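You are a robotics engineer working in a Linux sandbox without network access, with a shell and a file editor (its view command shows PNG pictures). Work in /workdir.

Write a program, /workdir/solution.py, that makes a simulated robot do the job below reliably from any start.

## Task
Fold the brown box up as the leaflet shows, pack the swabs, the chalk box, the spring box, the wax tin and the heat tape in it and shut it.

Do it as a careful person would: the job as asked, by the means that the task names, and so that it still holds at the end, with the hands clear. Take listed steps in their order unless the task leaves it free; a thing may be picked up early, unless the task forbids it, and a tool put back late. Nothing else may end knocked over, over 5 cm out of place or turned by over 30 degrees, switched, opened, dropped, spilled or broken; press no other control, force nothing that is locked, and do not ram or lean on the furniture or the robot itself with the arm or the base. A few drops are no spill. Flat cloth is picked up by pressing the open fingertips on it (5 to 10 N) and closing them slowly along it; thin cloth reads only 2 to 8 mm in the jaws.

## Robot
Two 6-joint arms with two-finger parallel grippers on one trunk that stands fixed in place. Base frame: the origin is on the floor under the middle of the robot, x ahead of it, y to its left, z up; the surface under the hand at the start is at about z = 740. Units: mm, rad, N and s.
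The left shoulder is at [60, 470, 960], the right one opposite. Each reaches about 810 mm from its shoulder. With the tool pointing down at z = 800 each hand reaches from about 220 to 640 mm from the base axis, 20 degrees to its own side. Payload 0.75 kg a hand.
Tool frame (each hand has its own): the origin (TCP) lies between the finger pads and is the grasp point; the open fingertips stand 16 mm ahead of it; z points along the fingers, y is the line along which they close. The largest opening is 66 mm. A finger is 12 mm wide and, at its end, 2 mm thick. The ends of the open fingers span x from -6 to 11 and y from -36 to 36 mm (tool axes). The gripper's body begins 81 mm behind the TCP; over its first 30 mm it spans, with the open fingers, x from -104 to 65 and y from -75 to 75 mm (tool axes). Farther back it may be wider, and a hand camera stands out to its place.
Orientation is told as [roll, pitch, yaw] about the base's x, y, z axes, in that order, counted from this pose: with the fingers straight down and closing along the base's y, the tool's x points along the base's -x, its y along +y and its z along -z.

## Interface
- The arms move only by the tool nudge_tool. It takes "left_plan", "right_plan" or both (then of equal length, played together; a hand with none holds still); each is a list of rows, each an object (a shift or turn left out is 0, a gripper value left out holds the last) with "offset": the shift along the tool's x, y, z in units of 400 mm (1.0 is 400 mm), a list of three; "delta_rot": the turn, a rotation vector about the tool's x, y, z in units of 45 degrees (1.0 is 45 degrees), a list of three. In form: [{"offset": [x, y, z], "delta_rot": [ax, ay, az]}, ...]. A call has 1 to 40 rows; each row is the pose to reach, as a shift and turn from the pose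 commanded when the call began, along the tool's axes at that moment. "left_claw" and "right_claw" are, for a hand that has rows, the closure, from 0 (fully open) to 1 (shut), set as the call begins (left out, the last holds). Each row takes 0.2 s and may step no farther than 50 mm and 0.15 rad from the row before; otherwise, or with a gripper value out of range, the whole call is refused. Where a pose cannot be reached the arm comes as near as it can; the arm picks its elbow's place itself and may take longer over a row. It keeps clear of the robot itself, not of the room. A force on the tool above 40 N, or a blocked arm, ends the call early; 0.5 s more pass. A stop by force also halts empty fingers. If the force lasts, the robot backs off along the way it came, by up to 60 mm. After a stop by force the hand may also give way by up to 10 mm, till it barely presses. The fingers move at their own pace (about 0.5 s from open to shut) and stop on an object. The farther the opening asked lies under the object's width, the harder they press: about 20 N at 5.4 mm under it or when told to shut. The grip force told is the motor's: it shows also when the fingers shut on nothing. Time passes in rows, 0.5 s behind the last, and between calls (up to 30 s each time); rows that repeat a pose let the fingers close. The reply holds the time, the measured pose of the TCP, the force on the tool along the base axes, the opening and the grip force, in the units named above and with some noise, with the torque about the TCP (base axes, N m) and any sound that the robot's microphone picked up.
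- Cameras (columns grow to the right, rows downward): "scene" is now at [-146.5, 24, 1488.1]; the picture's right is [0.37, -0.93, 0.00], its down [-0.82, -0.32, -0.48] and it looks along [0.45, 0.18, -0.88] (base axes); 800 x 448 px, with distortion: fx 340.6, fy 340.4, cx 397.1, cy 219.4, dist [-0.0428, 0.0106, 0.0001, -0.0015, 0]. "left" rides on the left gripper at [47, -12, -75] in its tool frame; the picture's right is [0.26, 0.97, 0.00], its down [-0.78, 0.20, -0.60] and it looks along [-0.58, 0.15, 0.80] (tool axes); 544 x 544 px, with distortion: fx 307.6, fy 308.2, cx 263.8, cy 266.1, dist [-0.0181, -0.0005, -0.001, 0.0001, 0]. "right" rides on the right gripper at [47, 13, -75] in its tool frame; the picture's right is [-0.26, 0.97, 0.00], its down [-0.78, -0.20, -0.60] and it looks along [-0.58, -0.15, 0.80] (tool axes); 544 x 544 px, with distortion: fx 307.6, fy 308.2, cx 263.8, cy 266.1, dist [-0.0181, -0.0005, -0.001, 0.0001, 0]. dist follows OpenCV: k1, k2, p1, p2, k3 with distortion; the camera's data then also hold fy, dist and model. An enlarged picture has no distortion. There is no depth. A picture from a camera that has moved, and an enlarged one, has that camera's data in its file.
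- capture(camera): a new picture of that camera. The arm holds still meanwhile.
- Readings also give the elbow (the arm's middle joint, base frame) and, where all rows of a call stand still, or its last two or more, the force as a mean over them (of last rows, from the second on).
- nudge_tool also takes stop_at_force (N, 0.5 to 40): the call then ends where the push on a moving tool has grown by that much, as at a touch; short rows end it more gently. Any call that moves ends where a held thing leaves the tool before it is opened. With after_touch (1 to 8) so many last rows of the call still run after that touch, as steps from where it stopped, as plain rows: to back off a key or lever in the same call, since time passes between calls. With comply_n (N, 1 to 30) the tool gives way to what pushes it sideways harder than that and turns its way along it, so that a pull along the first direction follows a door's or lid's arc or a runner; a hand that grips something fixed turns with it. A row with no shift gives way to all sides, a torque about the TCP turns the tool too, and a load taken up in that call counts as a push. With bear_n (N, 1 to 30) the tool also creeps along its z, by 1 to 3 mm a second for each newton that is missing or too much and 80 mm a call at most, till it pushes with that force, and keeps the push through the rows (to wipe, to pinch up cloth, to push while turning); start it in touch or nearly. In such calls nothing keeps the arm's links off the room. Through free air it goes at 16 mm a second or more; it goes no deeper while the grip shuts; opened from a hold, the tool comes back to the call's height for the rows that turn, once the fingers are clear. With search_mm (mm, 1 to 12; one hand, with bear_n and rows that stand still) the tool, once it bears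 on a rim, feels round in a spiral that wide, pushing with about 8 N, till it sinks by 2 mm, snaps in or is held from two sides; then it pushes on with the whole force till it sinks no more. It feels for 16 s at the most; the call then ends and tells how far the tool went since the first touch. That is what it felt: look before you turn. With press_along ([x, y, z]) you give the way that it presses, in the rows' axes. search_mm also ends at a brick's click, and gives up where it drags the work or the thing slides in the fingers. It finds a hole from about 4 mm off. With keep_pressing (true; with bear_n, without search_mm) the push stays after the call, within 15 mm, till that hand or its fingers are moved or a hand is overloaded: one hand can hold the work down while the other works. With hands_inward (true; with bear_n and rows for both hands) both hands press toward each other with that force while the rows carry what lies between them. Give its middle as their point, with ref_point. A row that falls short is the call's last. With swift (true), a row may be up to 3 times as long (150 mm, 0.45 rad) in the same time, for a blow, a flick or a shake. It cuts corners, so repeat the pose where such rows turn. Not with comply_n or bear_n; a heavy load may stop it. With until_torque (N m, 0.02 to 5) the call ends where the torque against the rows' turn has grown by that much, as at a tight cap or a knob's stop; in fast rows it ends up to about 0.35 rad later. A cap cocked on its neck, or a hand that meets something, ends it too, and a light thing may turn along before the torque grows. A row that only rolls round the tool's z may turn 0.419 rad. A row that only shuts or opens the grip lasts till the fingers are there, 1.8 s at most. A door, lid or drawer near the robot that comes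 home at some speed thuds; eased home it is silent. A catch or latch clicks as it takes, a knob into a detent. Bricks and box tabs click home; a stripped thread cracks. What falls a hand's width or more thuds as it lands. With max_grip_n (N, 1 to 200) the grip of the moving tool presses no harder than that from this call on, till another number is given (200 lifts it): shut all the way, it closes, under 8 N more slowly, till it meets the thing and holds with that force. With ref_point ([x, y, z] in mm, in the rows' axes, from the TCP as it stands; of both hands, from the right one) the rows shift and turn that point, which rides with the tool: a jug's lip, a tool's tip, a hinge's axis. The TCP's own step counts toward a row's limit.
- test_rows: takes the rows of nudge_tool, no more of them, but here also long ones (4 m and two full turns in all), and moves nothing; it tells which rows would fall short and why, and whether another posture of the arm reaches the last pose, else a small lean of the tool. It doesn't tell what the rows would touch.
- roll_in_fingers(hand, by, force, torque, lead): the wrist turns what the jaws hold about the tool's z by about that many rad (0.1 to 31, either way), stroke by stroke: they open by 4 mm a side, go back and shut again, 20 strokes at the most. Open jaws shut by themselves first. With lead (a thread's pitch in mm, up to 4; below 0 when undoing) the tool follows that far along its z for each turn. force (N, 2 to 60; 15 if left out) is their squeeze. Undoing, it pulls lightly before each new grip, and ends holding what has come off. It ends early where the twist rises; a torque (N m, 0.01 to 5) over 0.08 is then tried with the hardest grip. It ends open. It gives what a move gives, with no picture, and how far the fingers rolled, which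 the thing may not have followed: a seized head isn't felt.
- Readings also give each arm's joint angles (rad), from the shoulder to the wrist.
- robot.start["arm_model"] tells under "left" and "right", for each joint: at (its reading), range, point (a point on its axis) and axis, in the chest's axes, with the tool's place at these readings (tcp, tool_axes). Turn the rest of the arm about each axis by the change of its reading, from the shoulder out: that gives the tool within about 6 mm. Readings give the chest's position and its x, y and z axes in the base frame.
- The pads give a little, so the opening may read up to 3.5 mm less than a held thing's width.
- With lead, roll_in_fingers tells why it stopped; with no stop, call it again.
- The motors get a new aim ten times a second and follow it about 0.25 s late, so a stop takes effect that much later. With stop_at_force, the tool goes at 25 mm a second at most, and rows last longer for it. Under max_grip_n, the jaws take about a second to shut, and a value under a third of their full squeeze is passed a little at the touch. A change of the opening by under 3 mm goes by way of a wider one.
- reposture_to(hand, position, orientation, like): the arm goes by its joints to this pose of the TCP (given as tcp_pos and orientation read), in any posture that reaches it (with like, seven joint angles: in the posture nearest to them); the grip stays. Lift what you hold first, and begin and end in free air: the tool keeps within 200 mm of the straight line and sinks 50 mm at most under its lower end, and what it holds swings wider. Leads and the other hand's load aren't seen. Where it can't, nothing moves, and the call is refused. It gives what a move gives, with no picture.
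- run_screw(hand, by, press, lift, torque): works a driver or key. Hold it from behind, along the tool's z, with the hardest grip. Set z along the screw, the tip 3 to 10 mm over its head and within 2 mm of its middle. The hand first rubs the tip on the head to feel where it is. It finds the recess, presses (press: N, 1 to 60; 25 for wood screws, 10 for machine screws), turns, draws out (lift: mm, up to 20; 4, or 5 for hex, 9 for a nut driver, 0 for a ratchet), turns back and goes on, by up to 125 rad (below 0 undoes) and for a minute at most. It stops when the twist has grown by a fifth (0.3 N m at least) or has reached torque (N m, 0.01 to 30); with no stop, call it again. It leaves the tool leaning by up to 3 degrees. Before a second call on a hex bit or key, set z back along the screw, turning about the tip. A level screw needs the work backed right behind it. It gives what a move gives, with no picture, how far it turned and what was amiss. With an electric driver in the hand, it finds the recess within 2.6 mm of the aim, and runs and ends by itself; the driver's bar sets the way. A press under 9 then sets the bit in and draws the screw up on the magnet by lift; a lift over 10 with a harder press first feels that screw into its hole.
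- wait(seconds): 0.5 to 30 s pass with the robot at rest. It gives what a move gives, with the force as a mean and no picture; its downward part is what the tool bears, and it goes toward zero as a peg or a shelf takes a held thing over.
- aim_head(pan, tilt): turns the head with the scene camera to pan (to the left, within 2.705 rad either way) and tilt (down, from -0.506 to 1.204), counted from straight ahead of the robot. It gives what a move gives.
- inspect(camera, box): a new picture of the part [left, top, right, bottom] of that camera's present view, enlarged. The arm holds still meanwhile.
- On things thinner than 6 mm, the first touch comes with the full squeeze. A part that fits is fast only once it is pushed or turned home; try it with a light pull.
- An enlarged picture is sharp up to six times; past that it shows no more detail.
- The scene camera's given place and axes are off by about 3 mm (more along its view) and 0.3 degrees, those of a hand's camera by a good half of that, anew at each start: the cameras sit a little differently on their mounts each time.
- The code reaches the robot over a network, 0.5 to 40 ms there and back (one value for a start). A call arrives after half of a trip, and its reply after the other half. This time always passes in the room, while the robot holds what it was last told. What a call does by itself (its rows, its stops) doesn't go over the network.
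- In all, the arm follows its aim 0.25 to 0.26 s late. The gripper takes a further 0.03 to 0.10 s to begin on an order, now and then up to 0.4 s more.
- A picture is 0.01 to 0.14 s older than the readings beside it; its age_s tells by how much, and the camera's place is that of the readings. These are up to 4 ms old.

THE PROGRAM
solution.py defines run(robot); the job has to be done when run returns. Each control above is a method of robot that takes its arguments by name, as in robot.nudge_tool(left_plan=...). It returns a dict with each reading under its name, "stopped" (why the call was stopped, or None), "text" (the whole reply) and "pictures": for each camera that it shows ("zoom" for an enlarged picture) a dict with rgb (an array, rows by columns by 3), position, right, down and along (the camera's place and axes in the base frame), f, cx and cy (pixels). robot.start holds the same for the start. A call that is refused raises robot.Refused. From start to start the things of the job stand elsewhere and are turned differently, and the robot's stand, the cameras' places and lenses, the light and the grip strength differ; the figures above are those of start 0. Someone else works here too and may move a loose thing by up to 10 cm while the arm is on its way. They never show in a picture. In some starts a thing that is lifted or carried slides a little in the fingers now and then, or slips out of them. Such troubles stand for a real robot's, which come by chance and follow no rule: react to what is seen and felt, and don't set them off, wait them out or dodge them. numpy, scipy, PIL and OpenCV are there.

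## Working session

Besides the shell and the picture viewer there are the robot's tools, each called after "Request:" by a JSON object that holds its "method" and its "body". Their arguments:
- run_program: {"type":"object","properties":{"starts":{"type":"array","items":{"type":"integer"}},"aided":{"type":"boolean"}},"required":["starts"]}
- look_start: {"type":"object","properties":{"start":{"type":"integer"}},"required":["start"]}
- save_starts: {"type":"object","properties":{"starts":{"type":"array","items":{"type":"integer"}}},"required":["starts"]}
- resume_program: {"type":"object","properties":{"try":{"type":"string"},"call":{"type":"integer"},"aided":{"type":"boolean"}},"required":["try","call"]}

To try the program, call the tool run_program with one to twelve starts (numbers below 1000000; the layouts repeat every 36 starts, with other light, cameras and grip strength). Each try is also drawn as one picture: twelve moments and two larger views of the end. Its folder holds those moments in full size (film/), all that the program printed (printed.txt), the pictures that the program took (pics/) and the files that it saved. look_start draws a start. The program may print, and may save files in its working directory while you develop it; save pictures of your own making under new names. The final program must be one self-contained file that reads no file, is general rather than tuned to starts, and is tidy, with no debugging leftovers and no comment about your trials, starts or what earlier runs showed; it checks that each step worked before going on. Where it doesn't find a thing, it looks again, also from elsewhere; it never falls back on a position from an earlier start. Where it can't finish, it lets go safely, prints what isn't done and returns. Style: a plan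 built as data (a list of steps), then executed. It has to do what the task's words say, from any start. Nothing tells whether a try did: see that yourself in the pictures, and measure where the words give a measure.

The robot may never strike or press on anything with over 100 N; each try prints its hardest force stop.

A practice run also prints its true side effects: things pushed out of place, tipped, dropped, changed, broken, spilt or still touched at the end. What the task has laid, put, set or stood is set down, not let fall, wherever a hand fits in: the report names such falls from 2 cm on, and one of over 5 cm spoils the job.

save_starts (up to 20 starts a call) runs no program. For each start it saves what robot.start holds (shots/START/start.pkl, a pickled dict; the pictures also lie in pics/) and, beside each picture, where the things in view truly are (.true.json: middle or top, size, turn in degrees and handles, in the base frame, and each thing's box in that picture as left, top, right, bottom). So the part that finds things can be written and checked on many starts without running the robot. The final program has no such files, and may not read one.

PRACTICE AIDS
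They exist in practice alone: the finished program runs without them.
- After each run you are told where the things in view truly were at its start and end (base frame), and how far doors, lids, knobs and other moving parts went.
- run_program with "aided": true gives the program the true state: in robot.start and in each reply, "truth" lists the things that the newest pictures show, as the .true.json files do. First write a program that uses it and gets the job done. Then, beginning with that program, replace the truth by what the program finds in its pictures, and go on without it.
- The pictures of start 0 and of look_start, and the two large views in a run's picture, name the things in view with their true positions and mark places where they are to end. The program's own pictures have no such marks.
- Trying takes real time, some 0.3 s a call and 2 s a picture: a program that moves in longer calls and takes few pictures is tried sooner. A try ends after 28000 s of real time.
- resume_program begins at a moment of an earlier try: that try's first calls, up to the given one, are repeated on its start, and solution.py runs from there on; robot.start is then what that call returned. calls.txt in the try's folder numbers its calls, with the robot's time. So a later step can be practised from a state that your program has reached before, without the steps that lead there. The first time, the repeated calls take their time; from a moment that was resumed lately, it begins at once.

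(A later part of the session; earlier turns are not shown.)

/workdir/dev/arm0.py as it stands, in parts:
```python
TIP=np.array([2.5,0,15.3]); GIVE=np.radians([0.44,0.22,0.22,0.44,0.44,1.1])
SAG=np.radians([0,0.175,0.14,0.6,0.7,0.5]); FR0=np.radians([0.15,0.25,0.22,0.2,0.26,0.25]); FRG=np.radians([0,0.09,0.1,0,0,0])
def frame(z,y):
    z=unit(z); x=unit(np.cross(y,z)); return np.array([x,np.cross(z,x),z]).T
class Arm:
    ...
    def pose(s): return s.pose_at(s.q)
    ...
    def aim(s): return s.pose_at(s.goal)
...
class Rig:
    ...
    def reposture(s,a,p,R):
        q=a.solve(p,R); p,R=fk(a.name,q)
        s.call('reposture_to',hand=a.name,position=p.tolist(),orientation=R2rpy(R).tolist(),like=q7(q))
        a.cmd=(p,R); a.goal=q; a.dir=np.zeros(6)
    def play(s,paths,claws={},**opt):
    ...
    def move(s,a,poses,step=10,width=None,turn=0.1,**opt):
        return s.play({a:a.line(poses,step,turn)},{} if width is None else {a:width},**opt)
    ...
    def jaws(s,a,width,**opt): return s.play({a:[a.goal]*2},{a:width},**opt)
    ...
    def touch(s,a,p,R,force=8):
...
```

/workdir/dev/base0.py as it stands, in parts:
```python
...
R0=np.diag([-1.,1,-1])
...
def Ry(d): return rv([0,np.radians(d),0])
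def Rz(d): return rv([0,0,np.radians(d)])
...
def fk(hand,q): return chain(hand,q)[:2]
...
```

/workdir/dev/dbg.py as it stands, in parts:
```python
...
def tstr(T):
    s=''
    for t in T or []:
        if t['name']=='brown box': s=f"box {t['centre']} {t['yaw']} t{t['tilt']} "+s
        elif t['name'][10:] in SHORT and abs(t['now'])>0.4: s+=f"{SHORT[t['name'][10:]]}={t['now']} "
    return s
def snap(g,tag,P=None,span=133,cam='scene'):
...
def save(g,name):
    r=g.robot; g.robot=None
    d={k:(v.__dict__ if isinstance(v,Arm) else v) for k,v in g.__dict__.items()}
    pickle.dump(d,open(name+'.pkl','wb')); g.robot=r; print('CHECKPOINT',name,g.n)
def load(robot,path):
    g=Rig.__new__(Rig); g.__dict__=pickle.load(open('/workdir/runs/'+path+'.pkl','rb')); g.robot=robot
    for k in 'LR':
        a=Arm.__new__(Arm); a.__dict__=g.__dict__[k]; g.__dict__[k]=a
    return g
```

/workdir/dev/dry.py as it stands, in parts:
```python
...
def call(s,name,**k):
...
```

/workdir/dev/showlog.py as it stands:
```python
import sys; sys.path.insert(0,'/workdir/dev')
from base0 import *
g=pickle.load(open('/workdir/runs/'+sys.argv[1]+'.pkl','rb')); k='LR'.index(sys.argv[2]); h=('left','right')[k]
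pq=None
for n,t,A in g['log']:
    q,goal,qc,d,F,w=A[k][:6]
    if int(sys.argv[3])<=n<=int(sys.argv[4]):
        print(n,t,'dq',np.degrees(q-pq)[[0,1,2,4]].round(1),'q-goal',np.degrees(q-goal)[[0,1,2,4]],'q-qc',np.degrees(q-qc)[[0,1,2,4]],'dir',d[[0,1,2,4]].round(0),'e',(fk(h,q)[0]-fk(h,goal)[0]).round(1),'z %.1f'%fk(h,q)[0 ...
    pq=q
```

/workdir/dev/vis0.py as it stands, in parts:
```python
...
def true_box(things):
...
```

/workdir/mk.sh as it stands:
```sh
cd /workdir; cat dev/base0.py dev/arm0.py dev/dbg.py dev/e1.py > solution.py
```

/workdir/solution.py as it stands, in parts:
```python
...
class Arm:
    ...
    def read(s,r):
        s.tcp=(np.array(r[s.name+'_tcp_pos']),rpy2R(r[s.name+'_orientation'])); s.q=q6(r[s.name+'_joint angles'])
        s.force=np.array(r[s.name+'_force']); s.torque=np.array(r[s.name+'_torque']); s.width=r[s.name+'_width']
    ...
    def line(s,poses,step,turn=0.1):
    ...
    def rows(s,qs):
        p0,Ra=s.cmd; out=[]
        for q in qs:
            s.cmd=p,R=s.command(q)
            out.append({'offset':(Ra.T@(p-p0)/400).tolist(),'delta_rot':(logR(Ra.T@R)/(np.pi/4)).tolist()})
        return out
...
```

```bash
cd /workdir; cat > dev/e1.py <<'E'
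def run(robot):
    g=Rig(robot); L,R=g.L,g.R
    R.off=np.radians([0.48,0.36,-0.54,-2.34,1.69,-1.74])
    Bp,BR=true_box(robot.start['truth']); g.B=(Bp,BR); W=lambda *p:Bp+BR@np.array(p,float); Bf=lambda p:BR.T@(p-Bp)
    def st(tag=''): print(g.n,tag,*[f'{Bf(a.pose[0]).round(1)} {a.force.round()}' for a in (L,)])
    g.call('aim_head',pan=-0.35,tilt=0.9); g.cam=g.call('capture',camera='scene')['pictures']['scene']
    RR=BR@Rz(-90)@R0
    g.reposture(R,W(0,-30,60),RR); g.jaws(R,60); g.touch(R,W(0,-30,3),RR,15)
    t=np.radians(42); RL0=frame([0,-np.sin(t),-np.cos(t)],[1,0,0]); print(RL0)
    L.at=np.array([0,33,0.])
    O=lambda yaw,roll: BR@Rz(-yaw)@Ry(-roll)@RL0
    RL=O(10,-4)
    g.reposture(L,W(20,206,80),RL); g.move(L,[(W(20,206,20),RL)],20); dz=g.touch(L,W(20,206,3),RL,2)+3; st(dz)
    save(g,'a')
    g.move(L,[(W(20,198,dz),RL)],2.5); st('edge')
    g.move(L,[(W(20,195,dz),RL)],2.5); st('edge')
    L.push=BR@[0,-3,-1.]; g.move(L,[(W(20,194,dz),RL)],2.5); st('push'); snap(g,'push',W(0,190,10),70)
    L.push=BR@[0,-3,0.]; g.move(L,[(W(20,193,dz+20),O(10,15))],4); st('lift'); snap(g,'lift',W(0,190,10),70)
    g.move(L,[(W(20,193,dz+20),O(-12,15))],4); st('under'); snap(g,'under',W(0,190,10),70)
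    save(g,'b')
    L.push*=0; L.at=np.array([0,-33,0.]); p=Bf(L.aim[0])
    g.move(L,[(W(p[0],165,20),O(-25,0))],4); st('on'); snap(g,'on',W(0,190,10),70)
    g.move(L,[(W(p[0],140,15),O(0,0))],4); st('on'); snap(g,'on',W(0,170,10),100)
    save(g,'c')
E
sh mk.sh; python3 dev/dry.py 23
```

```text
Traceback (most recent call last):
  File "/workdir/dev/dry.py", line 19, in <module>
    with contextlib.redirect_stdout(io.StringIO()): G['run'](Rb)
                                                    ~~~~~~~~^^^^
  File "solution.py", line 211, in run
    g.move(L,[(W(20,193,dz+20),O(-12,15))],4); st('under'); snap(g,'under',W(0,190,10),70)
    ~~~~~~^^^^^^^^^^^^^^^^^^^^^^^^^^^^^^^^^^^
  File "solution.py", line 146, in move
    return s.play({a:a.line(poses,step,turn)},{} if width is None else {a:width},**opt)
                     ~~~~~~^^^^^^^^^^^^^^^^^
  File "solution.py", line 93, in line
    if np.abs(q2-q).max()>1: raise ValueError(f'flip {q} {q2}')
                             ^^^^^^^^^^^^^^^^^^^^^^^^^^^^^^^^^^
ValueError: flip [ 0.96  0.81  1.61  2.42  0.07 -2.85] [ 0.99  0.82  1.6   0.7  -0.06 -1.04]
```

```bash
cd /workdir; sed -i 's/L.at=np.array(\[0,33,0.\])/L.at=np.array([0,-33.,0])/; s/L.at=np.array(\[0,-33,0.\])/L.at=np.array([0,33.,0])/; s/BR@Rz(-yaw)@Ry(-roll)@RL0/BR@Rz(yaw)@Ry(roll)@RL0/; s/W(20,/W(-25,/g' dev/e1.py
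sh mk.sh; python3 dev/dry.py 23
```

```text
dry ok
```

Request:
{"method": "run_program", "body": {"starts": [23], "aided": true}}

```text
start 23: the program ran to its end; ended at 32 s after 35 calls; force stops 0; side effects: kit box is still touched; picture: runs/022_start23/film.png
truly, at the start (base frame, mm): brown box middle [437.0, -215.0, 741.0], turned -172.0 degrees; swabs middle [480.0, 182.0, 750.0], turned 115.0 degrees; brown box inside top [438.0, -217.0, 743.0], turned -172.0 degrees; chalk box middle [384.0, 276.0, 749.0], turned -116.0 degrees; spring box middle [562.0, 44.0, 750.0], turned -142.0 degrees; wax tin middle [440.0, 73.0, 750.0], turned 112.0 degrees; heat tape middle [288.0, 33.0, 749.0], turned 78.0 degrees; brown box right front ear middle [290.0, -113.0, 741.0], turned to -0.0 degrees (shut 90.0, open 0.0); brown box front wall middle [420.0, -96.0, 741.0], turned to -0.0 degrees (shut 90.0, open 0.0); brown box wall top middle [416.0, -69.0, 741.0], turned to -0.0 degrees (shut 90.0, open 0.0); brown box right side middle [308.0, -234.0, 741.0], turned to 0.0 degrees (shut 90.0, open 0.0); brown box inner wall middle [412.0, -42.0, 741.0], turned to 0.0 degrees (shut 90.0, open 0.0); brown box left front ear middle [549.0, -75.0, 741.0], turned to -0.0 degrees (shut 90.0, open 0.0); brown box right back ear middle [326.0, -353.0, 741.0], turned to 0.0 degrees (shut 90.0, open 0.0); brown box back wall middle [455.0, -335.0, 741.0], turned to -0.0 degrees (shut 90.0, open 0.0); brown box left side middle [567.0, -196.0, 741.0], turned to 0.0 degrees (shut 90.0, open 0.0)
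truly, at the end (base frame, mm): brown box middle [438.0, -215.0, 741.0], turned -172.0 degrees; swabs middle [480.0, 182.0, 750.0], turned 115.0 degrees; brown box inside top [438.0, -217.0, 743.0], turned -172.0 degrees; chalk box middle [384.0, 276.0, 749.0], turned -116.0 degrees; spring box middle [562.0, 44.0, 750.0], turned -142.0 degrees; wax tin middle [440.0, 73.0, 750.0], turned 112.0 degrees; heat tape middle [288.0, 33.0, 749.0], turned 78.0 degrees; brown box wall top middle [416.0, -69.0, 742.0], turned to -0.0 degrees (shut 90.0, open 0.0); brown box front wall middle [420.0, -96.0, 741.0], turned to -0.0 degrees (shut 90.0, open 0.0); brown box inner wall middle [413.0, -42.0, 742.0], turned to -0.0 degrees (shut 90.0, open 0.0); brown box back wall middle [456.0, -335.0, 741.0], turned to 0.0 degrees (shut 90.0, open 0.0); brown box left front ear middle [549.0, -75.0, 742.0], turned to -0.0 degrees (shut 90.0, open 0.0); brown box left side middle [567.0, -196.0, 741.0], turned to 0.0 degrees (shut 90.0, open 0.0); brown box right side middle [309.0, -234.0, 741.0], turned to 0.0 degrees (shut 90.0, open 0.0); brown box right front ear middle [291.0, -113.0, 742.0], turned to -0.0 degrees (shut 90.0, open 0.0); brown box left back ear middle [585.0, -315.0, 741.0], turned to 0.0 degrees (shut 90.0, open 0.0)
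truly, parts that move: brown box right front ear turns from 90 (shut) to 0 (open) degrees: -0 at the start, -0 to -0 on the way, -0 at the end; brown box front wall turns from 90 (shut) to 0 (open) degrees: -0 at the start, -0 to -0 on the way, -0 at the end; brown box wall top turns from 90 (shut) to 0 (open) degrees: -0 at the start, -0 to -0 on the way, -0 at the end; brown box right side turns from 90 (shut) to 0 (open) degrees: 0 at the start, 0 to 0 on the way, 0 at the end; brown box inner wall turns from 90 (shut) to 0 (open) degrees: 0 at the start, 0 to 0 on the way, -0 at the end; brown box left front ear turns from 90 (shut) to 0 (open) degrees: -0 at the start, -0 to -0 on the way, -0 at the end; brown box right back ear turns from 90 (shut) to 0 (open) degrees: 0 at the start, 0 to 0 on the way, 0 at the end; brown box back wall turns from 90 (shut) to 0 (open) degrees: -0 at the start, -0 to -0 on the way, 0 at the end
[[ 0.    1.    0.  ]
 [ 0.74  0.   -0.67]
 [-0.67  0.   -0.74]]
23 5.3974409150721385 [-24.7 206.6   3.2] [-3.  5.  8.]
CHECKPOINT a 23
24 edge [-23.3 201.4   3.7] [-6. 10. 10.]
25 edge [-22.8 199.2   3.6] [-7. 10. 10.]
26 push [-23.3 198.4   3.2] [-8. 13. 12.]
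27 25.2 push box [438.0, -215.0, 741.0] -172.0 t0 
28 lift [-27.8 191.9  26. ] [-8.  8.  4.]
29 27.0 lift box [438.0, -215.0, 741.0] -172.0 t0 
30 under [-28.3 190.   26.6] [-12.   9.   4.]
31 28.3 under box [438.0, -215.0, 741.0] -172.0 t0 
CHECKPOINT b 31
32 on [ 38.3 163.4  24. ] [ 9. -9. -7.]
33 29.9 on box [438.0, -215.0, 741.0] -172.0 t0 
34 on [ 38.4 137.7  21.8] [ 5. -5. -2.]
35 31.9 on box [438.0, -215.0, 741.0] -172.0 t0 
CHECKPOINT c 35
```

View /workdir/runs/022_start23/snaps0.jpg

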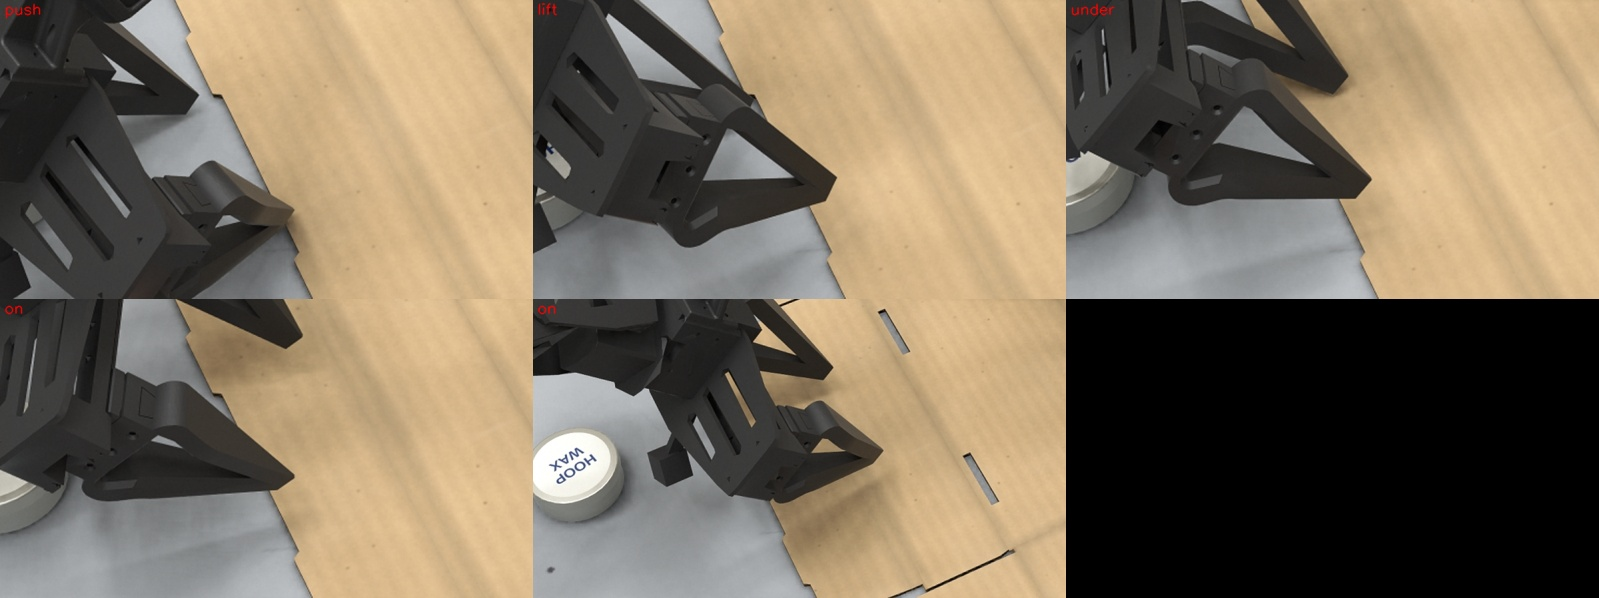

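```bash
cd /workdir; sed -i 's/GIVE=np.radians(\[0.44,/GIVE=np.radians([0.85,/' dev/arm0.py; cat > dev/e1.py <<'E'
def run(robot):
    g=Rig(robot); L,R=g.L,g.R
    R.off=np.radians([0.48,0.36,-0.54,-2.34,1.69,-1.74])
    Bp,BR=true_box(robot.start['truth']); g.B=(Bp,BR); W=lambda *p:Bp+BR@np.array(p,float); Bf=lambda p:BR.T@(p-Bp)
    def tips(a):
        p,M=fk(a.name,a.q+a.off); return [Bf(p+M@(TIP+[0,s*a.width/2,0])) for s in (-1,1)]
    def st(tag=''): print(g.n,tag,*[t.round(1) for t in tips(R)],R.width,R.force.round())
    g.call('aim_head',pan=-0.35,tilt=0.9); g.cam=g.call('capture',camera='scene')['pictures']['scene']
    O=lambda roll: BR@Ry(-roll)@Rz(-90)@R0
    R.at=np.array([0,32.,0])
    g.reposture(R,W(158,-20,40),O(-7)); g.jaws(R,50); g.jaws(R,64); g.touch(R,W(158,-20,0),O(-7),3); st('outer'); z1=tips(R)[1][2]
    R.push*=0; R.at=np.array([0,-32.,0]); g.touch(R,W(94,-20,3),O(0),15); st('inner')
    p=R.aim[0]; roll=0
    for k in range(3):
        e=tips(R)[1][2]-z1-0.4
        if abs(e)<0.25: break
        roll-=np.degrees(e/64); g.move(R,[(p,O(roll))]); st(roll)
    save(g,'a')
    g.play({R:[R.goal]*4},{R:0},max_grip_n=9); st('shut'); snap(g,'shut',W(130,-20,20),70)
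    R.at=np.array([0,-R.width/2,0]); p=np.r_[R.pose[0][:2],p[2]]
    for roll in (2,8,16,25,35,45):
        g.move(R,[(p,O(roll))],turn=0.06); st(roll); snap(g,f'r{roll}',W(130,-20,20),70)
    save(g,'b')
E
sh mk.sh; python3 dev/dry.py 23
```

```text
Traceback (most recent call last):
  File "/workdir/dev/dry.py", line 19, in <module>
    with contextlib.redirect_stdout(io.StringIO()): G['run'](Rb)
                                                    ~~~~~~~~^^^^
  File "solution.py", line 214, in run
    g.move(R,[(p,O(roll))],turn=0.06); st(roll); snap(g,f'r{roll}',W(130,-20,20),70)
    ~~~~~~^^^^^^^^^^^^^^^^^^^^^^^^^^^
  File "solution.py", line 146, in move
    return s.play({a:a.line(poses,step,turn)},{} if width is None else {a:width},**opt)
                     ~~~~~~^^^^^^^^^^^^^^^^^
  File "solution.py", line 93, in line
    if np.abs(q2-q).max()>1: raise ValueError(f'flip {q} {q2}')
                             ^^^^^^^^^^^^^^^^^^^^^^^^^^^^^^^^^^
ValueError: flip [ 0.54  0.77  1.66 -0.99  0.23  2.95] [ 0.55  0.77  1.7   1.78 -0.28  0.19]
```

```bash
cd /workdir; sed -i 's/Rz(-90)@R0/Rz(90)@R0/; s/for s in (-1,1)\]/for s in (1,-1)]/; s/\[0,32.,0\]/[0,-32.0,0]/; s/\[0,-32.,0\]/[0,32.0,0]/; s/\[0,-R.width\/2,0\]/[0,R.width\/2,0]/' dev/e1.py
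sh mk.sh; python3 dev/dry.py 23
```

```text
dry okDRY table 39 right 743.76848122046
DRY table 40 right 743.76848122046
```

Request:
{"method": "run_program", "body": {"starts": [23], "aided": true}}

```text
start 23: the program ran to its end; ended at 33 s after 36 calls; force stops 0; side effects: kit box is still touched; picture: runs/023_start23/film.png
truly, at the start (base frame, mm): brown box middle [437.0, -215.0, 741.0], turned -172.0 degrees; swabs middle [480.0, 182.0, 750.0], turned 115.0 degrees; brown box inside top [438.0, -217.0, 743.0], turned -172.0 degrees; chalk box middle [384.0, 276.0, 749.0], turned -116.0 degrees; spring box middle [562.0, 44.0, 750.0], turned -142.0 degrees; wax tin middle [440.0, 73.0, 750.0], turned 112.0 degrees; heat tape middle [288.0, 33.0, 749.0], turned 78.0 degrees; brown box right front ear middle [290.0, -113.0, 741.0], turned to -0.0 degrees (shut 90.0, open 0.0); brown box front wall middle [420.0, -96.0, 741.0], turned to -0.0 degrees (shut 90.0, open 0.0); brown box wall top middle [416.0, -69.0, 741.0], turned to -0.0 degrees (shut 90.0, open 0.0); brown box right side middle [308.0, -234.0, 741.0], turned to 0.0 degrees (shut 90.0, open 0.0); brown box inner wall middle [412.0, -42.0, 741.0], turned to 0.0 degrees (shut 90.0, open 0.0); brown box left front ear middle [549.0, -75.0, 741.0], turned to -0.0 degrees (shut 90.0, open 0.0); brown box right back ear middle [326.0, -353.0, 741.0], turned to 0.0 degrees (shut 90.0, open 0.0); brown box back wall middle [455.0, -335.0, 741.0], turned to -0.0 degrees (shut 90.0, open 0.0); brown box left side middle [567.0, -196.0, 741.0], turned to 0.0 degrees (shut 90.0, open 0.0)
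truly, at the end (base frame, mm): brown box middle [448.0, -214.0, 741.0], turned -172.0 degrees; swabs middle [480.0, 182.0, 750.0], turned 115.0 degrees; brown box inside top [448.0, -216.0, 743.0], turned -172.0 degrees; chalk box middle [384.0, 276.0, 749.0], turned -116.0 degrees; spring box middle [562.0, 44.0, 750.0], turned -142.0 degrees; wax tin middle [440.0, 73.0, 750.0], turned 112.0 degrees; heat tape middle [288.0, 33.0, 749.0], turned 78.0 degrees; brown box left side middle [577.0, -197.0, 742.0], turned to 0.1 degrees (shut 90.0, open 0.0); brown box left back ear middle [593.0, -316.0, 742.0], turned to 0.1 degrees (shut 90.0, open 0.0); brown box back wall middle [464.0, -334.0, 741.0], turned to 0.0 degrees (shut 90.0, open 0.0); brown box left front ear middle [561.0, -76.0, 742.0], turned to 0.0 degrees (shut 90.0, open 0.0); brown box front wall middle [432.0, -95.0, 742.0], turned to 0.0 degrees (shut 90.0, open 0.0); brown box wall top middle [428.0, -68.0, 742.0], turned to -0.0 degrees (shut 90.0, open 0.0); brown box inner wall middle [424.0, -41.0, 742.0], turned to -0.0 degrees (shut 90.0, open 0.0); brown box right side middle [318.0, -232.0, 741.0], turned to -0.0 degrees (shut 90.0, open 0.0); brown box left lid wing middle [599.0, -436.0, 742.0], turned to 0.0 degrees (shut 90.0, open 0.0)
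truly, parts that move: brown box right front ear turns from 90 (shut) to 0 (open) degrees: -0 at the start, -0 to -0 on the way, -0 at the end; brown box front wall turns from 90 (shut) to 0 (open) degrees: -0 at the start, -0 to -0 on the way, 0 at the end; brown box wall top turns from 90 (shut) to 0 (open) degrees: -0 at the start, -0 to -0 on the way, -0 at the end; brown box right side turns from 90 (shut) to 0 (open) degrees: 0 at the start, 0 to 0 on the way, -0 at the end; brown box inner wall turns from 90 (shut) to 0 (open) degrees: 0 at the start, 0 to 0 on the way, -0 at the end; brown box left front ear turns from 90 (shut) to 0 (open) degrees: -0 at the start, -0 to -0 on the way, 0 at the end; brown box right back ear turns from 90 (shut) to 0 (open) degrees: 0 at the start, 0 to 0 on the way, 0 at the end; brown box back wall turns from 90 (shut) to 0 (open) degrees: -0 at the start, -0 to 0.1 on the way, 0 at the end
14 outer [ 94.9 -20.5   7.8] [158.  -20.5   0.3] 63.6 [18.  9.  7.]
19 inner [ 93.9 -19.5   2.8] [157.9 -19.4   3. ] 64.0 [-2. -1. 18.]
20 -2.097934061667928 [ 93.4 -19.5   2.6] [157.3 -19.4   0.2] 64.0 [-10.  -4.  18.]
21 -1.63749115355101 [ 93.8 -19.1   3.4] [157.7 -19.1   1.6] 64.0 [15.  8.  7.]
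22 -2.462984398587909 [ 93.7 -19.3   3.1] [157.3 -19.2   0.7] 63.6 [-4. -2. 15.]
CHECKPOINT a 22
23 shut [ 97.3 -19.4   2.6] [153.8 -19.3   0.1] 56.6 [-8. -3. 16.]
24 25.4 shut box [440.0, -215.0, 741.0] -172.0 t0 
25 2 [ 97.2 -19.9   2.9] [153.4 -19.9   4.7] 56.2 [15.  8.  8.]
26 26.3 r2 box [440.0, -215.0, 741.0] -172.0 t0 LS=5.4 
27 8 [ 97.2 -19.5   3.5] [152.9 -19.5  11.1] 56.2 [12.  7.  9.]
28 27.3 r8 box [440.0, -215.0, 741.0] -172.0 t0 LS=12.4 
29 16 [104.4 -18.4   4.8] [138.2 -18.2  14.2] 35.1 [-4. -0. 17.]
30 29.2 r16 box [446.0, -213.0, 742.0] -172.0 t0 
31 25 [112.8 -19.1   4.8] [119.6 -19.1   7.8] 7.4 [3. 2. 3.]
32 31.0 r25 box [452.0, -211.0, 741.0] -172.0 t0 
33 35 [113.8 -21.    5.8] [113.8 -21.    5.8] 0.0 [ 9.  6. -3.]
34 32.1 r35 box [451.0, -212.0, 741.0] -172.0 t0 
35 45 [107.5 -23.1   5.1] [107.5 -23.1   5.1] 0.0 [ 6.  2. -4.]
36 33.2 r45 box [448.0, -214.0, 741.0] -172.0 t0 
CHECKPOINT b 36
```

```bash
cd /workdir; cat > dev/e1.py <<'E'
def run(robot):
    g=load(robot,'023_start23/a'); L,R=g.L,g.R
    Bp,BR=g.B; W=lambda *p:Bp+BR@np.array(p,float); Bf=lambda p:BR.T@(p-Bp)
    def tips(a):
        p,M=fk(a.name,a.q+a.off); return [Bf(p+M@(TIP+[0,s*a.width/2,0])) for s in (1,-1)]
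    def st(tag=''): print(g.n,tag,*[t.round(1) for t in tips(R)],R.width,R.force.round(),R.torque,tstr(g.last['truth']))
    O=lambda roll: BR@Ry(-roll)@Rz(90)@R0
    p=R.aim[0]; R.push=np.array([0,0,-20.])
    g.play({R:[R.goal]*2},{R:0},max_grip_n=14); st('shut')
    R.at=np.array([0,R.width/2+2,0]); p=np.r_[R.pose[0][:2],p[2]]
    for roll in (14,28,42):
        g.move(R,[(p,O(roll))],turn=0.13); st(roll)
    snap(g,f'r{roll}',W(130,-20,20),70)
    save(g,'b')
    g.jaws(R,66); st()
    for k in range(3): g.call('wait',seconds=3); st()
E
sh mk.sh; python3 dev/dry.py 23
```

```text
dry ok
```

Request:
{"method": "resume_program", "body": {"try": "023_start23", "call": 22, "aided": true}}

```text
start 23: the program ran to its end; ended at 36 s after 9 calls; force stops 0; side effects: kit box is still touched; picture: runs/024_start23/film.png
truly, at the start (base frame, mm): brown box middle [437.0, -215.0, 741.0], turned -172.0 degrees; swabs middle [480.0, 182.0, 750.0], turned 115.0 degrees; brown box inside top [438.0, -217.0, 743.0], turned -172.0 degrees; chalk box middle [384.0, 276.0, 749.0], turned -116.0 degrees; spring box middle [562.0, 44.0, 750.0], turned -142.0 degrees; wax tin middle [440.0, 73.0, 750.0], turned 112.0 degrees; heat tape middle [288.0, 33.0, 749.0], turned 78.0 degrees; brown box right front ear middle [290.0, -113.0, 741.0], turned to -0.0 degrees (shut 90.0, open 0.0); brown box front wall middle [420.0, -96.0, 741.0], turned to -0.0 degrees (shut 90.0, open 0.0); brown box wall top middle [416.0, -69.0, 741.0], turned to -0.0 degrees (shut 90.0, open 0.0); brown box right side middle [308.0, -234.0, 741.0], turned to 0.0 degrees (shut 90.0, open 0.0); brown box inner wall middle [412.0, -42.0, 741.0], turned to 0.0 degrees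 (shut 90.0, open 0.0); brown box left front ear middle [549.0, -75.0, 741.0], turned to -0.0 degrees (shut 90.0, open 0.0); brown box right back ear middle [326.0, -353.0, 741.0], turned to 0.0 degrees (shut 90.0, open 0.0); brown box back wall middle [455.0, -335.0, 741.0], turned to -0.0 degrees (shut 90.0, open 0.0); brown box left side middle [567.0, -196.0, 741.0], turned to 0.0 degrees (shut 90.0, open 0.0)
truly, at the end (base frame, mm): brown box middle [434.0, -218.0, 741.0], turned -172.0 degrees; swabs middle [480.0, 182.0, 750.0], turned 115.0 degrees; brown box inside top [434.0, -220.0, 743.0], turned -172.0 degrees; chalk box middle [384.0, 276.0, 749.0], turned -116.0 degrees; spring box middle [562.0, 44.0, 750.0], turned -142.0 degrees; wax tin middle [440.0, 73.0, 750.0], turned 112.0 degrees; heat tape middle [288.0, 33.0, 749.0], turned 78.0 degrees; brown box left side middle [563.0, -199.0, 743.0], turned to 3.6 degrees (shut 90.0, open 0.0); brown box left front ear middle [545.0, -78.0, 743.0], turned to 0.0 degrees (shut 90.0, open 0.0); brown box back wall middle [451.0, -338.0, 741.0], turned to 0.1 degrees (shut 90.0, open 0.0); brown box front wall middle [416.0, -99.0, 742.0], turned to 0.3 degrees (shut 90.0, open 0.0); brown box wall top middle [412.0, -72.0, 742.0], turned to 0.0 degrees (shut 90.0, open 0.0); brown box inner wall middle [408.0, -45.0, 742.0], turned to -0.0 degrees (shut 90.0, open 0.0); brown box left lid wing middle [588.0, -438.0, 742.0], turned to 0.0 degrees (shut 90.0, open 0.0); box leaflet middle [793.0, -173.0, 873.0], turned -89.0 degrees; brown box right side middle [304.0, -237.0, 742.0], turned to 0.1 degrees (shut 90.0, open 0.0)
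truly, parts that move: brown box right front ear turns from 90 (shut) to 0 (open) degrees: -0 at the start, -0 to -0 on the way, -0 at the end; brown box front wall turns from 90 (shut) to 0 (open) degrees: -0 at the start, -0 to 0.4 on the way, 0.3 at the end; brown box wall top turns from 90 (shut) to 0 (open) degrees: -0 at the start, -0 to -0 on the way, 0 at the end; brown box right side turns from 90 (shut) to 0 (open) degrees: 0 at the start, 0 to 0.1 on the way, 0.1 at the end; brown box inner wall turns from 90 (shut) to 0 (open) degrees: 0 at the start, 0 to 0 on the way, -0 at the end; brown box left front ear turns from 90 (shut) to 0 (open) degrees: -0 at the start, -0 to -0 on the way, 0 at the end; brown box right back ear turns from 90 (shut) to 0 (open) degrees: 0 at the start, 0 to 0 on the way, 0 at the end; brown box back wall turns from 90 (shut) to 0 (open) degrees: -0 at the start, -0 to 0.1 on the way, 0.1 at the end
23 shut [ 97.8 -19.1   3.7] [155.  -19.1   1.3] 57.3 [-8. -3. 20.] [-0.13  0.    0.04] box [441.0, -214.0, 741.0] -172.0 t0 
24 14 [102.1 -19.8   3.7] [145.  -19.6  14.3] 44.1 [ 4.  1. 15.] [-0.07  0.15  0.09] box [440.0, -215.0, 741.0] -172.0 t0 LS=3.6 
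25 28 [105.4 -19.8   4.2] [124.6 -19.7  13.8] 21.4 [ 4.  4. 12.] [-0.3   0.36 -0.11] box [443.0, -214.0, 741.0] -172.0 t0 LS=3.6 
26 42 [107.8 -20.6   4.7] [107.8 -20.6   4.7] 0.0 [ 7.  5. -2.] [-0.19 -0.17 -0.19] box [447.0, -214.0, 741.0] -172.0 t0 LS=3.6 
27 24.1 r42 box [447.0, -214.0, 741.0] -172.0 t0 LS=3.6 
CHECKPOINT b 27
28  [ 94.5 -21.    4.8] [141.9 -20.4  47.2] 63.6 [-0. -2. 13.] [-0.14 -0.02  0.09] box [434.0, -218.0, 741.0] -172.0 t0 LS=3.6 
29  [ 94.4 -21.    4.8] [141.8 -20.5  47.1] 63.6 [-0. -3. 14.] [-0.18  0.09  0.12] box [434.0, -218.0, 741.0] -172.0 t0 LS=3.6 
30  [ 94.2 -21.    4.6] [142.  -20.5  47.3] 64.0 [-1. -3. 14.] [-0.17  0.13  0.11] box [434.0, -218.0, 741.0] -172.0 t0 LS=3.6 
31  [ 94.1 -21.    4.6] [141.9 -20.6  47.2] 64.0 [-1. -2. 14.] [-0.13  0.13  0.09] box [434.0, -218.0, 741.0] -172.0 t0 LS=3.6
```

```bash
cd /workdir; cat > dev/e1.py <<'E'
def run(robot):
    g=load(robot,'024_start23/b'); L,R=g.L,g.R
    Bp,BR=g.B; W=lambda *p:Bp+BR@np.array(p,float); Bf=lambda p:BR.T@(p-Bp)
    def tips(a):
        p,M=fk(a.name,a.q+a.off); return [Bf(p+M@(TIP+[0,s*a.width/2,0])) for s in (1,-1)]
    def st(tag=''): print(g.n,tag,*[t.round(1) for t in tips(R)],R.force.round(),tstr(g.last['truth'])[4:])
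    def upd(): Bp[:2]=[t for t in g.last['truth'] if t['name']=='brown box'][0]['centre'][:2]
    O=lambda roll: BR@Ry(-roll)@Rz(90)@R0
    R.push*=0; R.at*=0; g.move(R,[(W(110,-20,40),O(20)),(W(130,-20,40),O(0))]); g.jaws(R,64); upd()
    R.at=np.array([0,32.,0]); g.touch(R,W(94,-20,3),O(-2),20); st('in')
    p=R.aim[0]
    g.play({R:[R.goal]*2},{R:0},max_grip_n=9); st('shut')
    R.at=np.array([0,R.width/2+2,0]); p=np.r_[R.pose[0][:2],p[2]]
    for roll in (14,28,40):
        g.move(R,[(p,O(roll))],turn=0.13); st(roll)
    save(g,'b')
    g.jaws(R,66); st()
    for k in range(3): g.call('wait',seconds=3); st()
    save(g,'c')
E
sh mk.sh; python3 dev/dry.py 23
```

```text
dry ok
```

Request:
{"method": "resume_program", "body": {"try": "024_start23", "call": 27, "aided": true}}

```text
start 23: the program ran to its end; ended at 56 s after 17 calls; force stops 0; side effects: kit box is still touched; picture: runs/025_start23/film.png
truly, at the start (base frame, mm): brown box middle [437.0, -215.0, 741.0], turned -172.0 degrees; swabs middle [480.0, 182.0, 750.0], turned 115.0 degrees; brown box inside top [438.0, -217.0, 743.0], turned -172.0 degrees; chalk box middle [384.0, 276.0, 749.0], turned -116.0 degrees; spring box middle [562.0, 44.0, 750.0], turned -142.0 degrees; wax tin middle [440.0, 73.0, 750.0], turned 112.0 degrees; heat tape middle [288.0, 33.0, 749.0], turned 78.0 degrees; brown box right front ear middle [290.0, -113.0, 741.0], turned to -0.0 degrees (shut 90.0, open 0.0); brown box front wall middle [420.0, -96.0, 741.0], turned to -0.0 degrees (shut 90.0, open 0.0); brown box wall top middle [416.0, -69.0, 741.0], turned to -0.0 degrees (shut 90.0, open 0.0); brown box right side middle [308.0, -234.0, 741.0], turned to 0.0 degrees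 (shut 90.0, open 0.0); brown box inner wall middle [412.0, -42.0, 741.0], turned to 0.0 degrees (shut 90.0, open 0.0); brown box left front ear middle [549.0, -75.0, 741.0], turned to -0.0 degrees (shut 90.0, open 0.0); brown box right back ear middle [326.0, -353.0, 741.0], turned to 0.0 degrees (shut 90.0, open 0.0); brown box back wall middle [455.0, -335.0, 741.0], turned to -0.0 degrees (shut 90.0, open 0.0); brown box left side middle [567.0, -196.0, 741.0], turned to 0.0 degrees (shut 90.0, open 0.0)
truly, at the end (base frame, mm): brown box middle [433.0, -222.0, 741.0], turned -171.0 degrees; swabs middle [480.0, 182.0, 750.0], turned 115.0 degrees; brown box inside top [433.0, -224.0, 743.0], turned -171.0 degrees; chalk box middle [384.0, 276.0, 749.0], turned -116.0 degrees; spring box middle [562.0, 44.0, 750.0], turned -142.0 degrees; wax tin middle [440.0, 73.0, 750.0], turned 112.0 degrees; heat tape middle [288.0, 33.0, 749.0], turned 78.0 degrees; brown box left side middle [561.0, -202.0, 747.0], turned to 13.9 degrees (shut 90.0, open 0.0); brown box left front ear middle [542.0, -81.0, 747.0], turned to -0.0 degrees (shut 90.0, open 0.0); brown box back wall middle [452.0, -341.0, 741.0], turned to 0.1 degrees (shut 90.0, open 0.0); brown box front wall middle [414.0, -103.0, 742.0], turned to 0.4 degrees (shut 90.0, open 0.0); brown box wall top middle [410.0, -76.0, 742.0], turned to -0.0 degrees (shut 90.0, open 0.0); brown box left lid wing middle [589.0, -440.0, 742.0], turned to 0.0 degrees (shut 90.0, open 0.0); brown box inner wall middle [406.0, -49.0, 742.0], turned to -0.0 degrees (shut 90.0, open 0.0); box leaflet middle [793.0, -173.0, 873.0], turned -89.0 degrees; brown box lid middle [469.0, -456.0, 742.0], turned to -0.1 degrees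 (shut 90.0, open 0.0)
truly, parts that move: brown box right front ear turns from 90 (shut) to 0 (open) degrees: -0 at the start, -0 to -0 on the way, -0 at the end; brown box front wall turns from 90 (shut) to 0 (open) degrees: -0 at the start, -0 to 0.4 on the way, 0.4 at the end; brown box wall top turns from 90 (shut) to 0 (open) degrees: -0 at the start, -0 to -0 on the way, -0 at the end; brown box right side turns from 90 (shut) to 0 (open) degrees: 0 at the start, 0 to 0.1 on the way, 0.1 at the end; brown box inner wall turns from 90 (shut) to 0 (open) degrees: 0 at the start, 0 to 0 on the way, -0 at the end; brown box left front ear turns from 90 (shut) to 0 (open) degrees: -0 at the start, -0 to -0 on the way, -0 at the end; brown box right back ear turns from 90 (shut) to 0 (open) degrees: 0 at the start, 0 to 0 on the way, 0 at the end; brown box back wall turns from 90 (shut) to 0 (open) degrees: -0 at the start, -0 to 0.1 on the way, 0.1 at the end
36 in [ 94.2 -21.2   2.6] [157.8 -21.5   0.2] [-7. -4. 18.] [445.0, -215.0, 741.0] -172.0 t0 LS=3.6 
37 shut [ 96.4 -21.1   2.6] [153.  -21.3   0.2] [ 8.  4. 19.] [447.0, -214.0, 741.0] -172.0 t0 LS=3.6 
38 14 [ 94.9 -20.7   3.9] [148.4 -21.1  16.8] [13.  7.  9.] [445.0, -215.0, 741.0] -172.0 t0 LS=22.7 
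39 28 [ 96.5 -22.4   5. ] [135.4 -22.3  24.9] [ 6.  4. 10.] [440.0, -217.0, 741.0] -172.0 t0 LS=13.9 
40 40 [ 99.9 -23.7   6.1] [109.5 -23.6  13.5] [2. 1. 1.] [442.0, -217.0, 741.0] -172.0 t0 LS=13.9 
CHECKPOINT b 40
41  [ 89.3 -24.3   5.4] [138.6 -23.7  46.1] [-1. -3. 11.] [433.0, -222.0, 741.0] -171.0 t0 LS=13.9 
42  [ 89.2 -24.3   5.3] [138.5 -23.7  46. ] [-1. -1. 12.] [433.0, -222.0, 741.0] -171.0 t0 LS=13.9 
43  [ 89.2 -24.3   5.3] [138.5 -23.7  46. ] [-1. -2. 12.] [433.0, -222.0, 741.0] -171.0 t0 LS=13.9 
44  [ 89.2 -24.3   5.3] [138.5 -23.7  46. ] [-1. -2. 12.] [433.0, -222.0, 741.0] -171.0 t0 LS=13.9 
CHECKPOINT c 44
```

```bash
cd /workdir; cat > dev/e1.py <<'E'
def run(robot):
    g=load(robot,'025_start23/b'); L,R=g.L,g.R
    Bp,BR=g.B; W=lambda *p:Bp+BR@np.array(p,float); Bf=lambda p:BR.T@(p-Bp)
    def tips(a):
        p,M=fk(a.name,a.q+a.off); return [Bf(p+M@(TIP+[0,s*a.width/2,0]))[::2] for s in (1,-1)]
    def st(tag=''): print(g.n,tag,*[t.round(1) for t in tips(R)],R.force.round(),tstr(g.last['truth'])[4:])
    def upd(): Bp[:2]=[t for t in g.last['truth'] if t['name']=='brown box'][0]['centre'][:2]
    O=lambda roll: BR@Ry(-roll)@Rz(90)@R0
    R.push*=0; R.at*=0; g.move(R,[(W(110,-20,40),O(20)),(W(130,-20,40),O(0))]); g.jaws(R,64); upd()
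    R.at=np.array([0,32.,0]); g.touch(R,W(94,-20,3),O(-1),20); st('in')
    p=R.aim[0]
    g.play({R:[R.goal]*2},{R:0},max_grip_n=12); st('shut')
    R.at=np.array([0,R.width/2+2,0]); p=np.r_[R.pose[0][:2],p[2]]
    for roll in (14,28,40):
        g.move(R,[(p,O(roll))],turn=0.13); st(roll)
    R.at=np.array([0,0.,0]); g.move(R,[(W(106,-20,3),O(0))],turn=0.08); st('back'); snap(g,'back',W(110,-20,20),70)
    save(g,'b')
    R.push*=0;g.move(R,[(W(106,-20,8),O(0))]); g.jaws(R,66); st()
    for k in range(2): g.call('wait',seconds=3); st()
    save(g,'c')
E
sh mk.sh; python3 dev/dry.py 23
```

```text
dry ok
```

Request:
{"method": "resume_program", "body": {"try": "025_start23", "call": 40, "aided": true}}

```text
start 23: the program crashed; ended at 65 s after 15 calls; force stops 0; side effects: kit box left side is still touched; picture: runs/026_start23/film.png
truly, at the start (base frame, mm): brown box middle [437.0, -215.0, 741.0], turned -172.0 degrees; swabs middle [480.0, 182.0, 750.0], turned 115.0 degrees; brown box inside top [438.0, -217.0, 743.0], turned -172.0 degrees; chalk box middle [384.0, 276.0, 749.0], turned -116.0 degrees; spring box middle [562.0, 44.0, 750.0], turned -142.0 degrees; wax tin middle [440.0, 73.0, 750.0], turned 112.0 degrees; heat tape middle [288.0, 33.0, 749.0], turned 78.0 degrees; brown box right front ear middle [290.0, -113.0, 741.0], turned to -0.0 degrees (shut 90.0, open 0.0); brown box front wall middle [420.0, -96.0, 741.0], turned to -0.0 degrees (shut 90.0, open 0.0); brown box wall top middle [416.0, -69.0, 741.0], turned to -0.0 degrees (shut 90.0, open 0.0); brown box right side middle [308.0, -234.0, 741.0], turned to 0.0 degrees (shut 90.0, open 0.0); brown box inner wall middle [412.0, -42.0, 741.0],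 turned to 0.0 degrees (shut 90.0, open 0.0); brown box left front ear middle [549.0, -75.0, 741.0], turned to -0.0 degrees (shut 90.0, open 0.0); brown box right back ear middle [326.0, -353.0, 741.0], turned to 0.0 degrees (shut 90.0, open 0.0); brown box back wall middle [455.0, -335.0, 741.0], turned to -0.0 degrees (shut 90.0, open 0.0); brown box left side middle [567.0, -196.0, 741.0], turned to 0.0 degrees (shut 90.0, open 0.0)
truly, at the end (base frame, mm): brown box middle [426.0, -224.0, 741.0], turned -172.0 degrees; swabs middle [480.0, 182.0, 750.0], turned 115.0 degrees; brown box inside top [426.0, -226.0, 743.0], turned -172.0 degrees; chalk box middle [384.0, 276.0, 749.0], turned -116.0 degrees; spring box middle [562.0, 44.0, 750.0], turned -142.0 degrees; wax tin middle [440.0, 73.0, 750.0], turned 112.0 degrees; heat tape middle [288.0, 33.0, 749.0], turned 78.0 degrees; brown box left side middle [554.0, -207.0, 748.0], turned to 16.9 degrees (shut 90.0, open 0.0); brown box left back ear middle [571.0, -326.0, 748.0], turned to 0.1 degrees (shut 90.0, open 0.0); brown box left front ear middle [538.0, -85.0, 748.0], turned to -0.0 degrees (shut 90.0, open 0.0); brown box back wall middle [442.0, -344.0, 742.0], turned to 0.1 degrees (shut 90.0, open 0.0); brown box front wall middle [410.0, -105.0, 742.0], turned to 0.2 degrees (shut 90.0, open 0.0); brown box wall top middle [406.0, -77.0, 742.0], turned to -0.0 degrees (shut 90.0, open 0.0); brown box inner wall middle [402.0, -51.0, 742.0], turned to -0.0 degrees (shut 90.0, open 0.0); brown box left lid wing middle [578.0, -445.0, 741.0], turned to 0.0 degrees (shut 90.0, open 0.0); box leaflet middle [793.0, -173.0, 873.0], turned -89.0 degrees
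truly, parts that move: brown box right front ear turns from 90 (shut) to 0 (open) degrees: -0 at the start, -0 to -0 on the way, -0 at the end; brown box front wall turns from 90 (shut) to 0 (open) degrees: -0 at the start, -0 to 0.2 on the way, 0.2 at the end; brown box wall top turns from 90 (shut) to 0 (open) degrees: -0 at the start, -0 to -0 on the way, -0 at the end; brown box right side turns from 90 (shut) to 0 (open) degrees: 0 at the start, 0 to 0.1 on the way, 0.1 at the end; brown box inner wall turns from 90 (shut) to 0 (open) degrees: 0 at the start, 0 to 0 on the way, -0 at the end; brown box left front ear turns from 90 (shut) to 0 (open) degrees: -0 at the start, -0 to -0 on the way, -0 at the end; brown box right back ear turns from 90 (shut) to 0 (open) degrees: 0 at the start, 0 to 0 on the way, 0 at the end; brown box back wall turns from 90 (shut) to 0 (open) degrees: -0 at the start, -0 to 0.1 on the way, 0.1 at the end
48 in [95.3  3.1] [158.5   2.3] [17.  8. 22.] [442.0, -217.0, 741.0] -172.0 t0 LS=13.9 
49 shut [95.1  2.2] [149.7   0.6] [ 0. -1. 27.] [443.0, -217.0, 741.0] -172.0 t0 LS=14.0 
50 14 [95.4  4.4] [145.8  16.9] [15.  6. 11.] [442.0, -218.0, 741.0] -173.0 t0 LS=33.0 
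51 28 [96.9  4.8] [135.9  25.3] [6. 3. 9.] [436.0, -220.0, 741.0] -172.0 t0 LS=43.5 
52 40 [96.3  5.7] [129.8  33.1] [8. 6. 6.] [435.0, -221.0, 741.0] -172.0 t0 LS=55.2 
53 back [89.3  3.5] [132.6   4.5] [-5. -4. 21.] [426.0, -224.0, 741.0] -172.0 t0 LS=17.0 
54 64.8 back box [426.0, -224.0, 741.0] -172.0 t0 LS=17.0 
CHECKPOINT b 54
Traceback (most recent call last):
  File "solution.py", line 210, in run
    R.push*=0;g.move(R,[(W(106,-20,8),O(0))]); g.jaws(R,66); st()
              ~~~~~~^^^^^^^^^^^^^^^^^^^^^^^^^
  File "solution.py", line 146, in move
    return s.play({a:a.line(poses,step,turn)},{} if width is None else {a:width},**opt)
           ~~~~~~^^^^^^^^^^^^^^^^^^^^^^^^^^^^^^^^^^^^^^^^^^^^^^^^^^^^^^^^^^^^^^^^^^^^^^
  File "solution.py", line 140, in play
    r=s.call('nudge_tool',**k,**opt)
  File "solution.py", line 123, in call
    r=getattr(s.robot,name)(**k); s.n+=1
Refused: row 1 steps farther than a row can; nothing moved
```

```bash
cd /workdir; cat > /tmp/a.py <<'E'
exec(open('/workdir/solution.py').read())
g=load(None,'026_start23/b'); R=g.R
Bp,BR=g.B; W=lambda *p:Bp+BR@np.array(p,float)
O=lambda roll: BR@Ry(-roll)@Rz(90)@R0
print(np.degrees(R.q),np.degrees(R.goal),np.degrees(R.qc),R.at,R.push, np.degrees(R.bias))
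print(R.cmd[0],R.tcp[0])
R.push*=0
qs=R.line([(W(106,-20,8),O(0))],10); print(np.degrees(qs)); print(R.rows(qs)); print(np.degrees(R.qc))
E
python3 /tmp/a.py; python3 dev/showlog.py 026_start23/b R 46 54
```

```text
[ 26.41  53.69  61.88   2.01  61.59 -69.33] [ 26.69  54.01  61.42   2.34  63.06 -69.5 ] [ 26.63  55.86  62.36   2.36  62.9  -69.5 ] [0. 0. 0.] [ -0.  -0. -20.] [[ 0.09  0.26  0.7   0.19  0.04  0.25]
 [-0.07 -0.11 -0.03 -0.21 -0.42 -0.09]]
[ 541.67 -220.26  737.35] [ 556.3 -216.6  760.5]
[[ 26.69  53.49  61.42   2.34  63.58 -69.5 ]]
[{'offset': [-0.023435561737396693, -0.04539562920476696, -0.12771505840622865], 'delta_rot': [0.11080045614695273, -0.04496581148689476, -0.004399199193536753]}]
[ 26.63  51.21  61.14   2.4   63.38 -69.5 ]
46 51.8 dq [ 0.   0.1  0.  -0.2] q-goal [-0.03 -0.23  0.07 -0.12] q-qc [0.03 0.39 0.02 0.13] dir [-1.  1.  1. -1.] e [0.7 0.5 2. ] z 760.8
47 52.5 dq [ 0.   0.1  0.  -0.1] q-goal [-0.03 -0.37  0.08  0.02] q-qc [0.03 0.25 0.06 0.26] dir [-1.  1.  1. -1.] e [0.7 0.5 3.4] z 759.7
48 53.2 dq [ 0.   0.   0.1 -0.2] q-goal [-0.03 -0.05  0.18 -0.47] q-qc [ 0.03 -1.82 -0.95  0.03] dir [-1.  1.  1. -1.] e [ 0.9  0.2 -0.4] z 759.1
49 58.9 dq [0.1 0.  0.3 0.7] q-goal [ 0.09 -0.05  0.47  0.27] q-qc [ 0.14 -1.82 -0.67  0.78] dir [-1.  1.  1. -1.] e [-3.4 -0.6 -1.8] z 757.7
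50 60.2 dq [  2.1 -12.6  24.9 -26.9] q-goal [ 0.09 -0.09  0.21 -0.04] q-qc [ 0.01 -0.3  -1.09  0.1 ] dir [ 1. -1.  1. -1.] e [-1.   0.2 -0.2] z 767.1
51 61.5 dq [  2.1  -6.1  15.8 -20.7] q-goal [ 0.05  0.02  0.45 -0.22] q-qc [-0.03 -0.34 -0.93 -0.31] dir [ 1. -1.  1. -1.] e [-2.5 -0.4 -2.4] z 770.3
52 62.5 dq [ 2.  -2.1 10.  -8.7] q-goal [ 0.01  0.14  0.15 -0.11] q-qc [-0.08 -0.29 -1.25  0.2 ] dir [ 1. -1.  1. -1.] e [-2.2 -0.5 -2.9] z 770.2
53 64.8 dq [ -5.8  14.9 -39.3  47.8] q-goal [-0.28 -0.32  0.46 -1.46] q-qc [-0.22 -2.17 -0.48 -1.31] dir [-1.  1. -1.  1.] e [ 4.9 -1.8  1.1] z 760.5
```

```bash
cd /workdir; python3 - <<'E'
s=open('dev/e1.py').read()
i=s.index("    R.at=np.array([0,0.,0]); g.move")
s=s[:i]+'''    save(g,'a'); R.bias*=0
    R.push*=0; R.at=np.array([0,33.,0]); g.move(R,[(p+[0,0,2],O(40))],width=66); st('open')
    g.call('wait',seconds=5); st('5s'); upd()
    R.at=np.array([0,0.,0]); g.move(R,[(W(118,-20,60),O(0)),(W(118,-20,12),O(0))]); st('down')
    g.move(R,[(W(106.5,-20,12),O(0))],width=0,max_grip_n=200); st('pinch')
    g.jaws(R,66); st('open'); g.call('wait',seconds=5); st('5s'); save(g,'b')
    for roll in (20,35,50):
        upd(); g.move(R,[(W(106.5,-20,14),O(0))],width=0)
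        g.move(R,[(W(106.5-12*np.sin(np.radians(r)),-20,1+12*np.cos(np.radians(r))),O(r)) for r in (roll/2,roll)]); st(roll); snap(g,f'r{roll}',W(110,-20,20),70)
        g.move(R,[(W(60,-20,60),O(roll))],width=20); g.move(R,[(W(106.5,-20,60),O(0))],20,width=66); st('open')
    g.call('wait',seconds=5); st('5s');save(g,'c'); g.call('wait',seconds=20); st('25s')
'''
open('dev/e1.py','w').write(s)
E
sh mk.sh; python3 dev/dry.py 23
```

```text
dry ok
```

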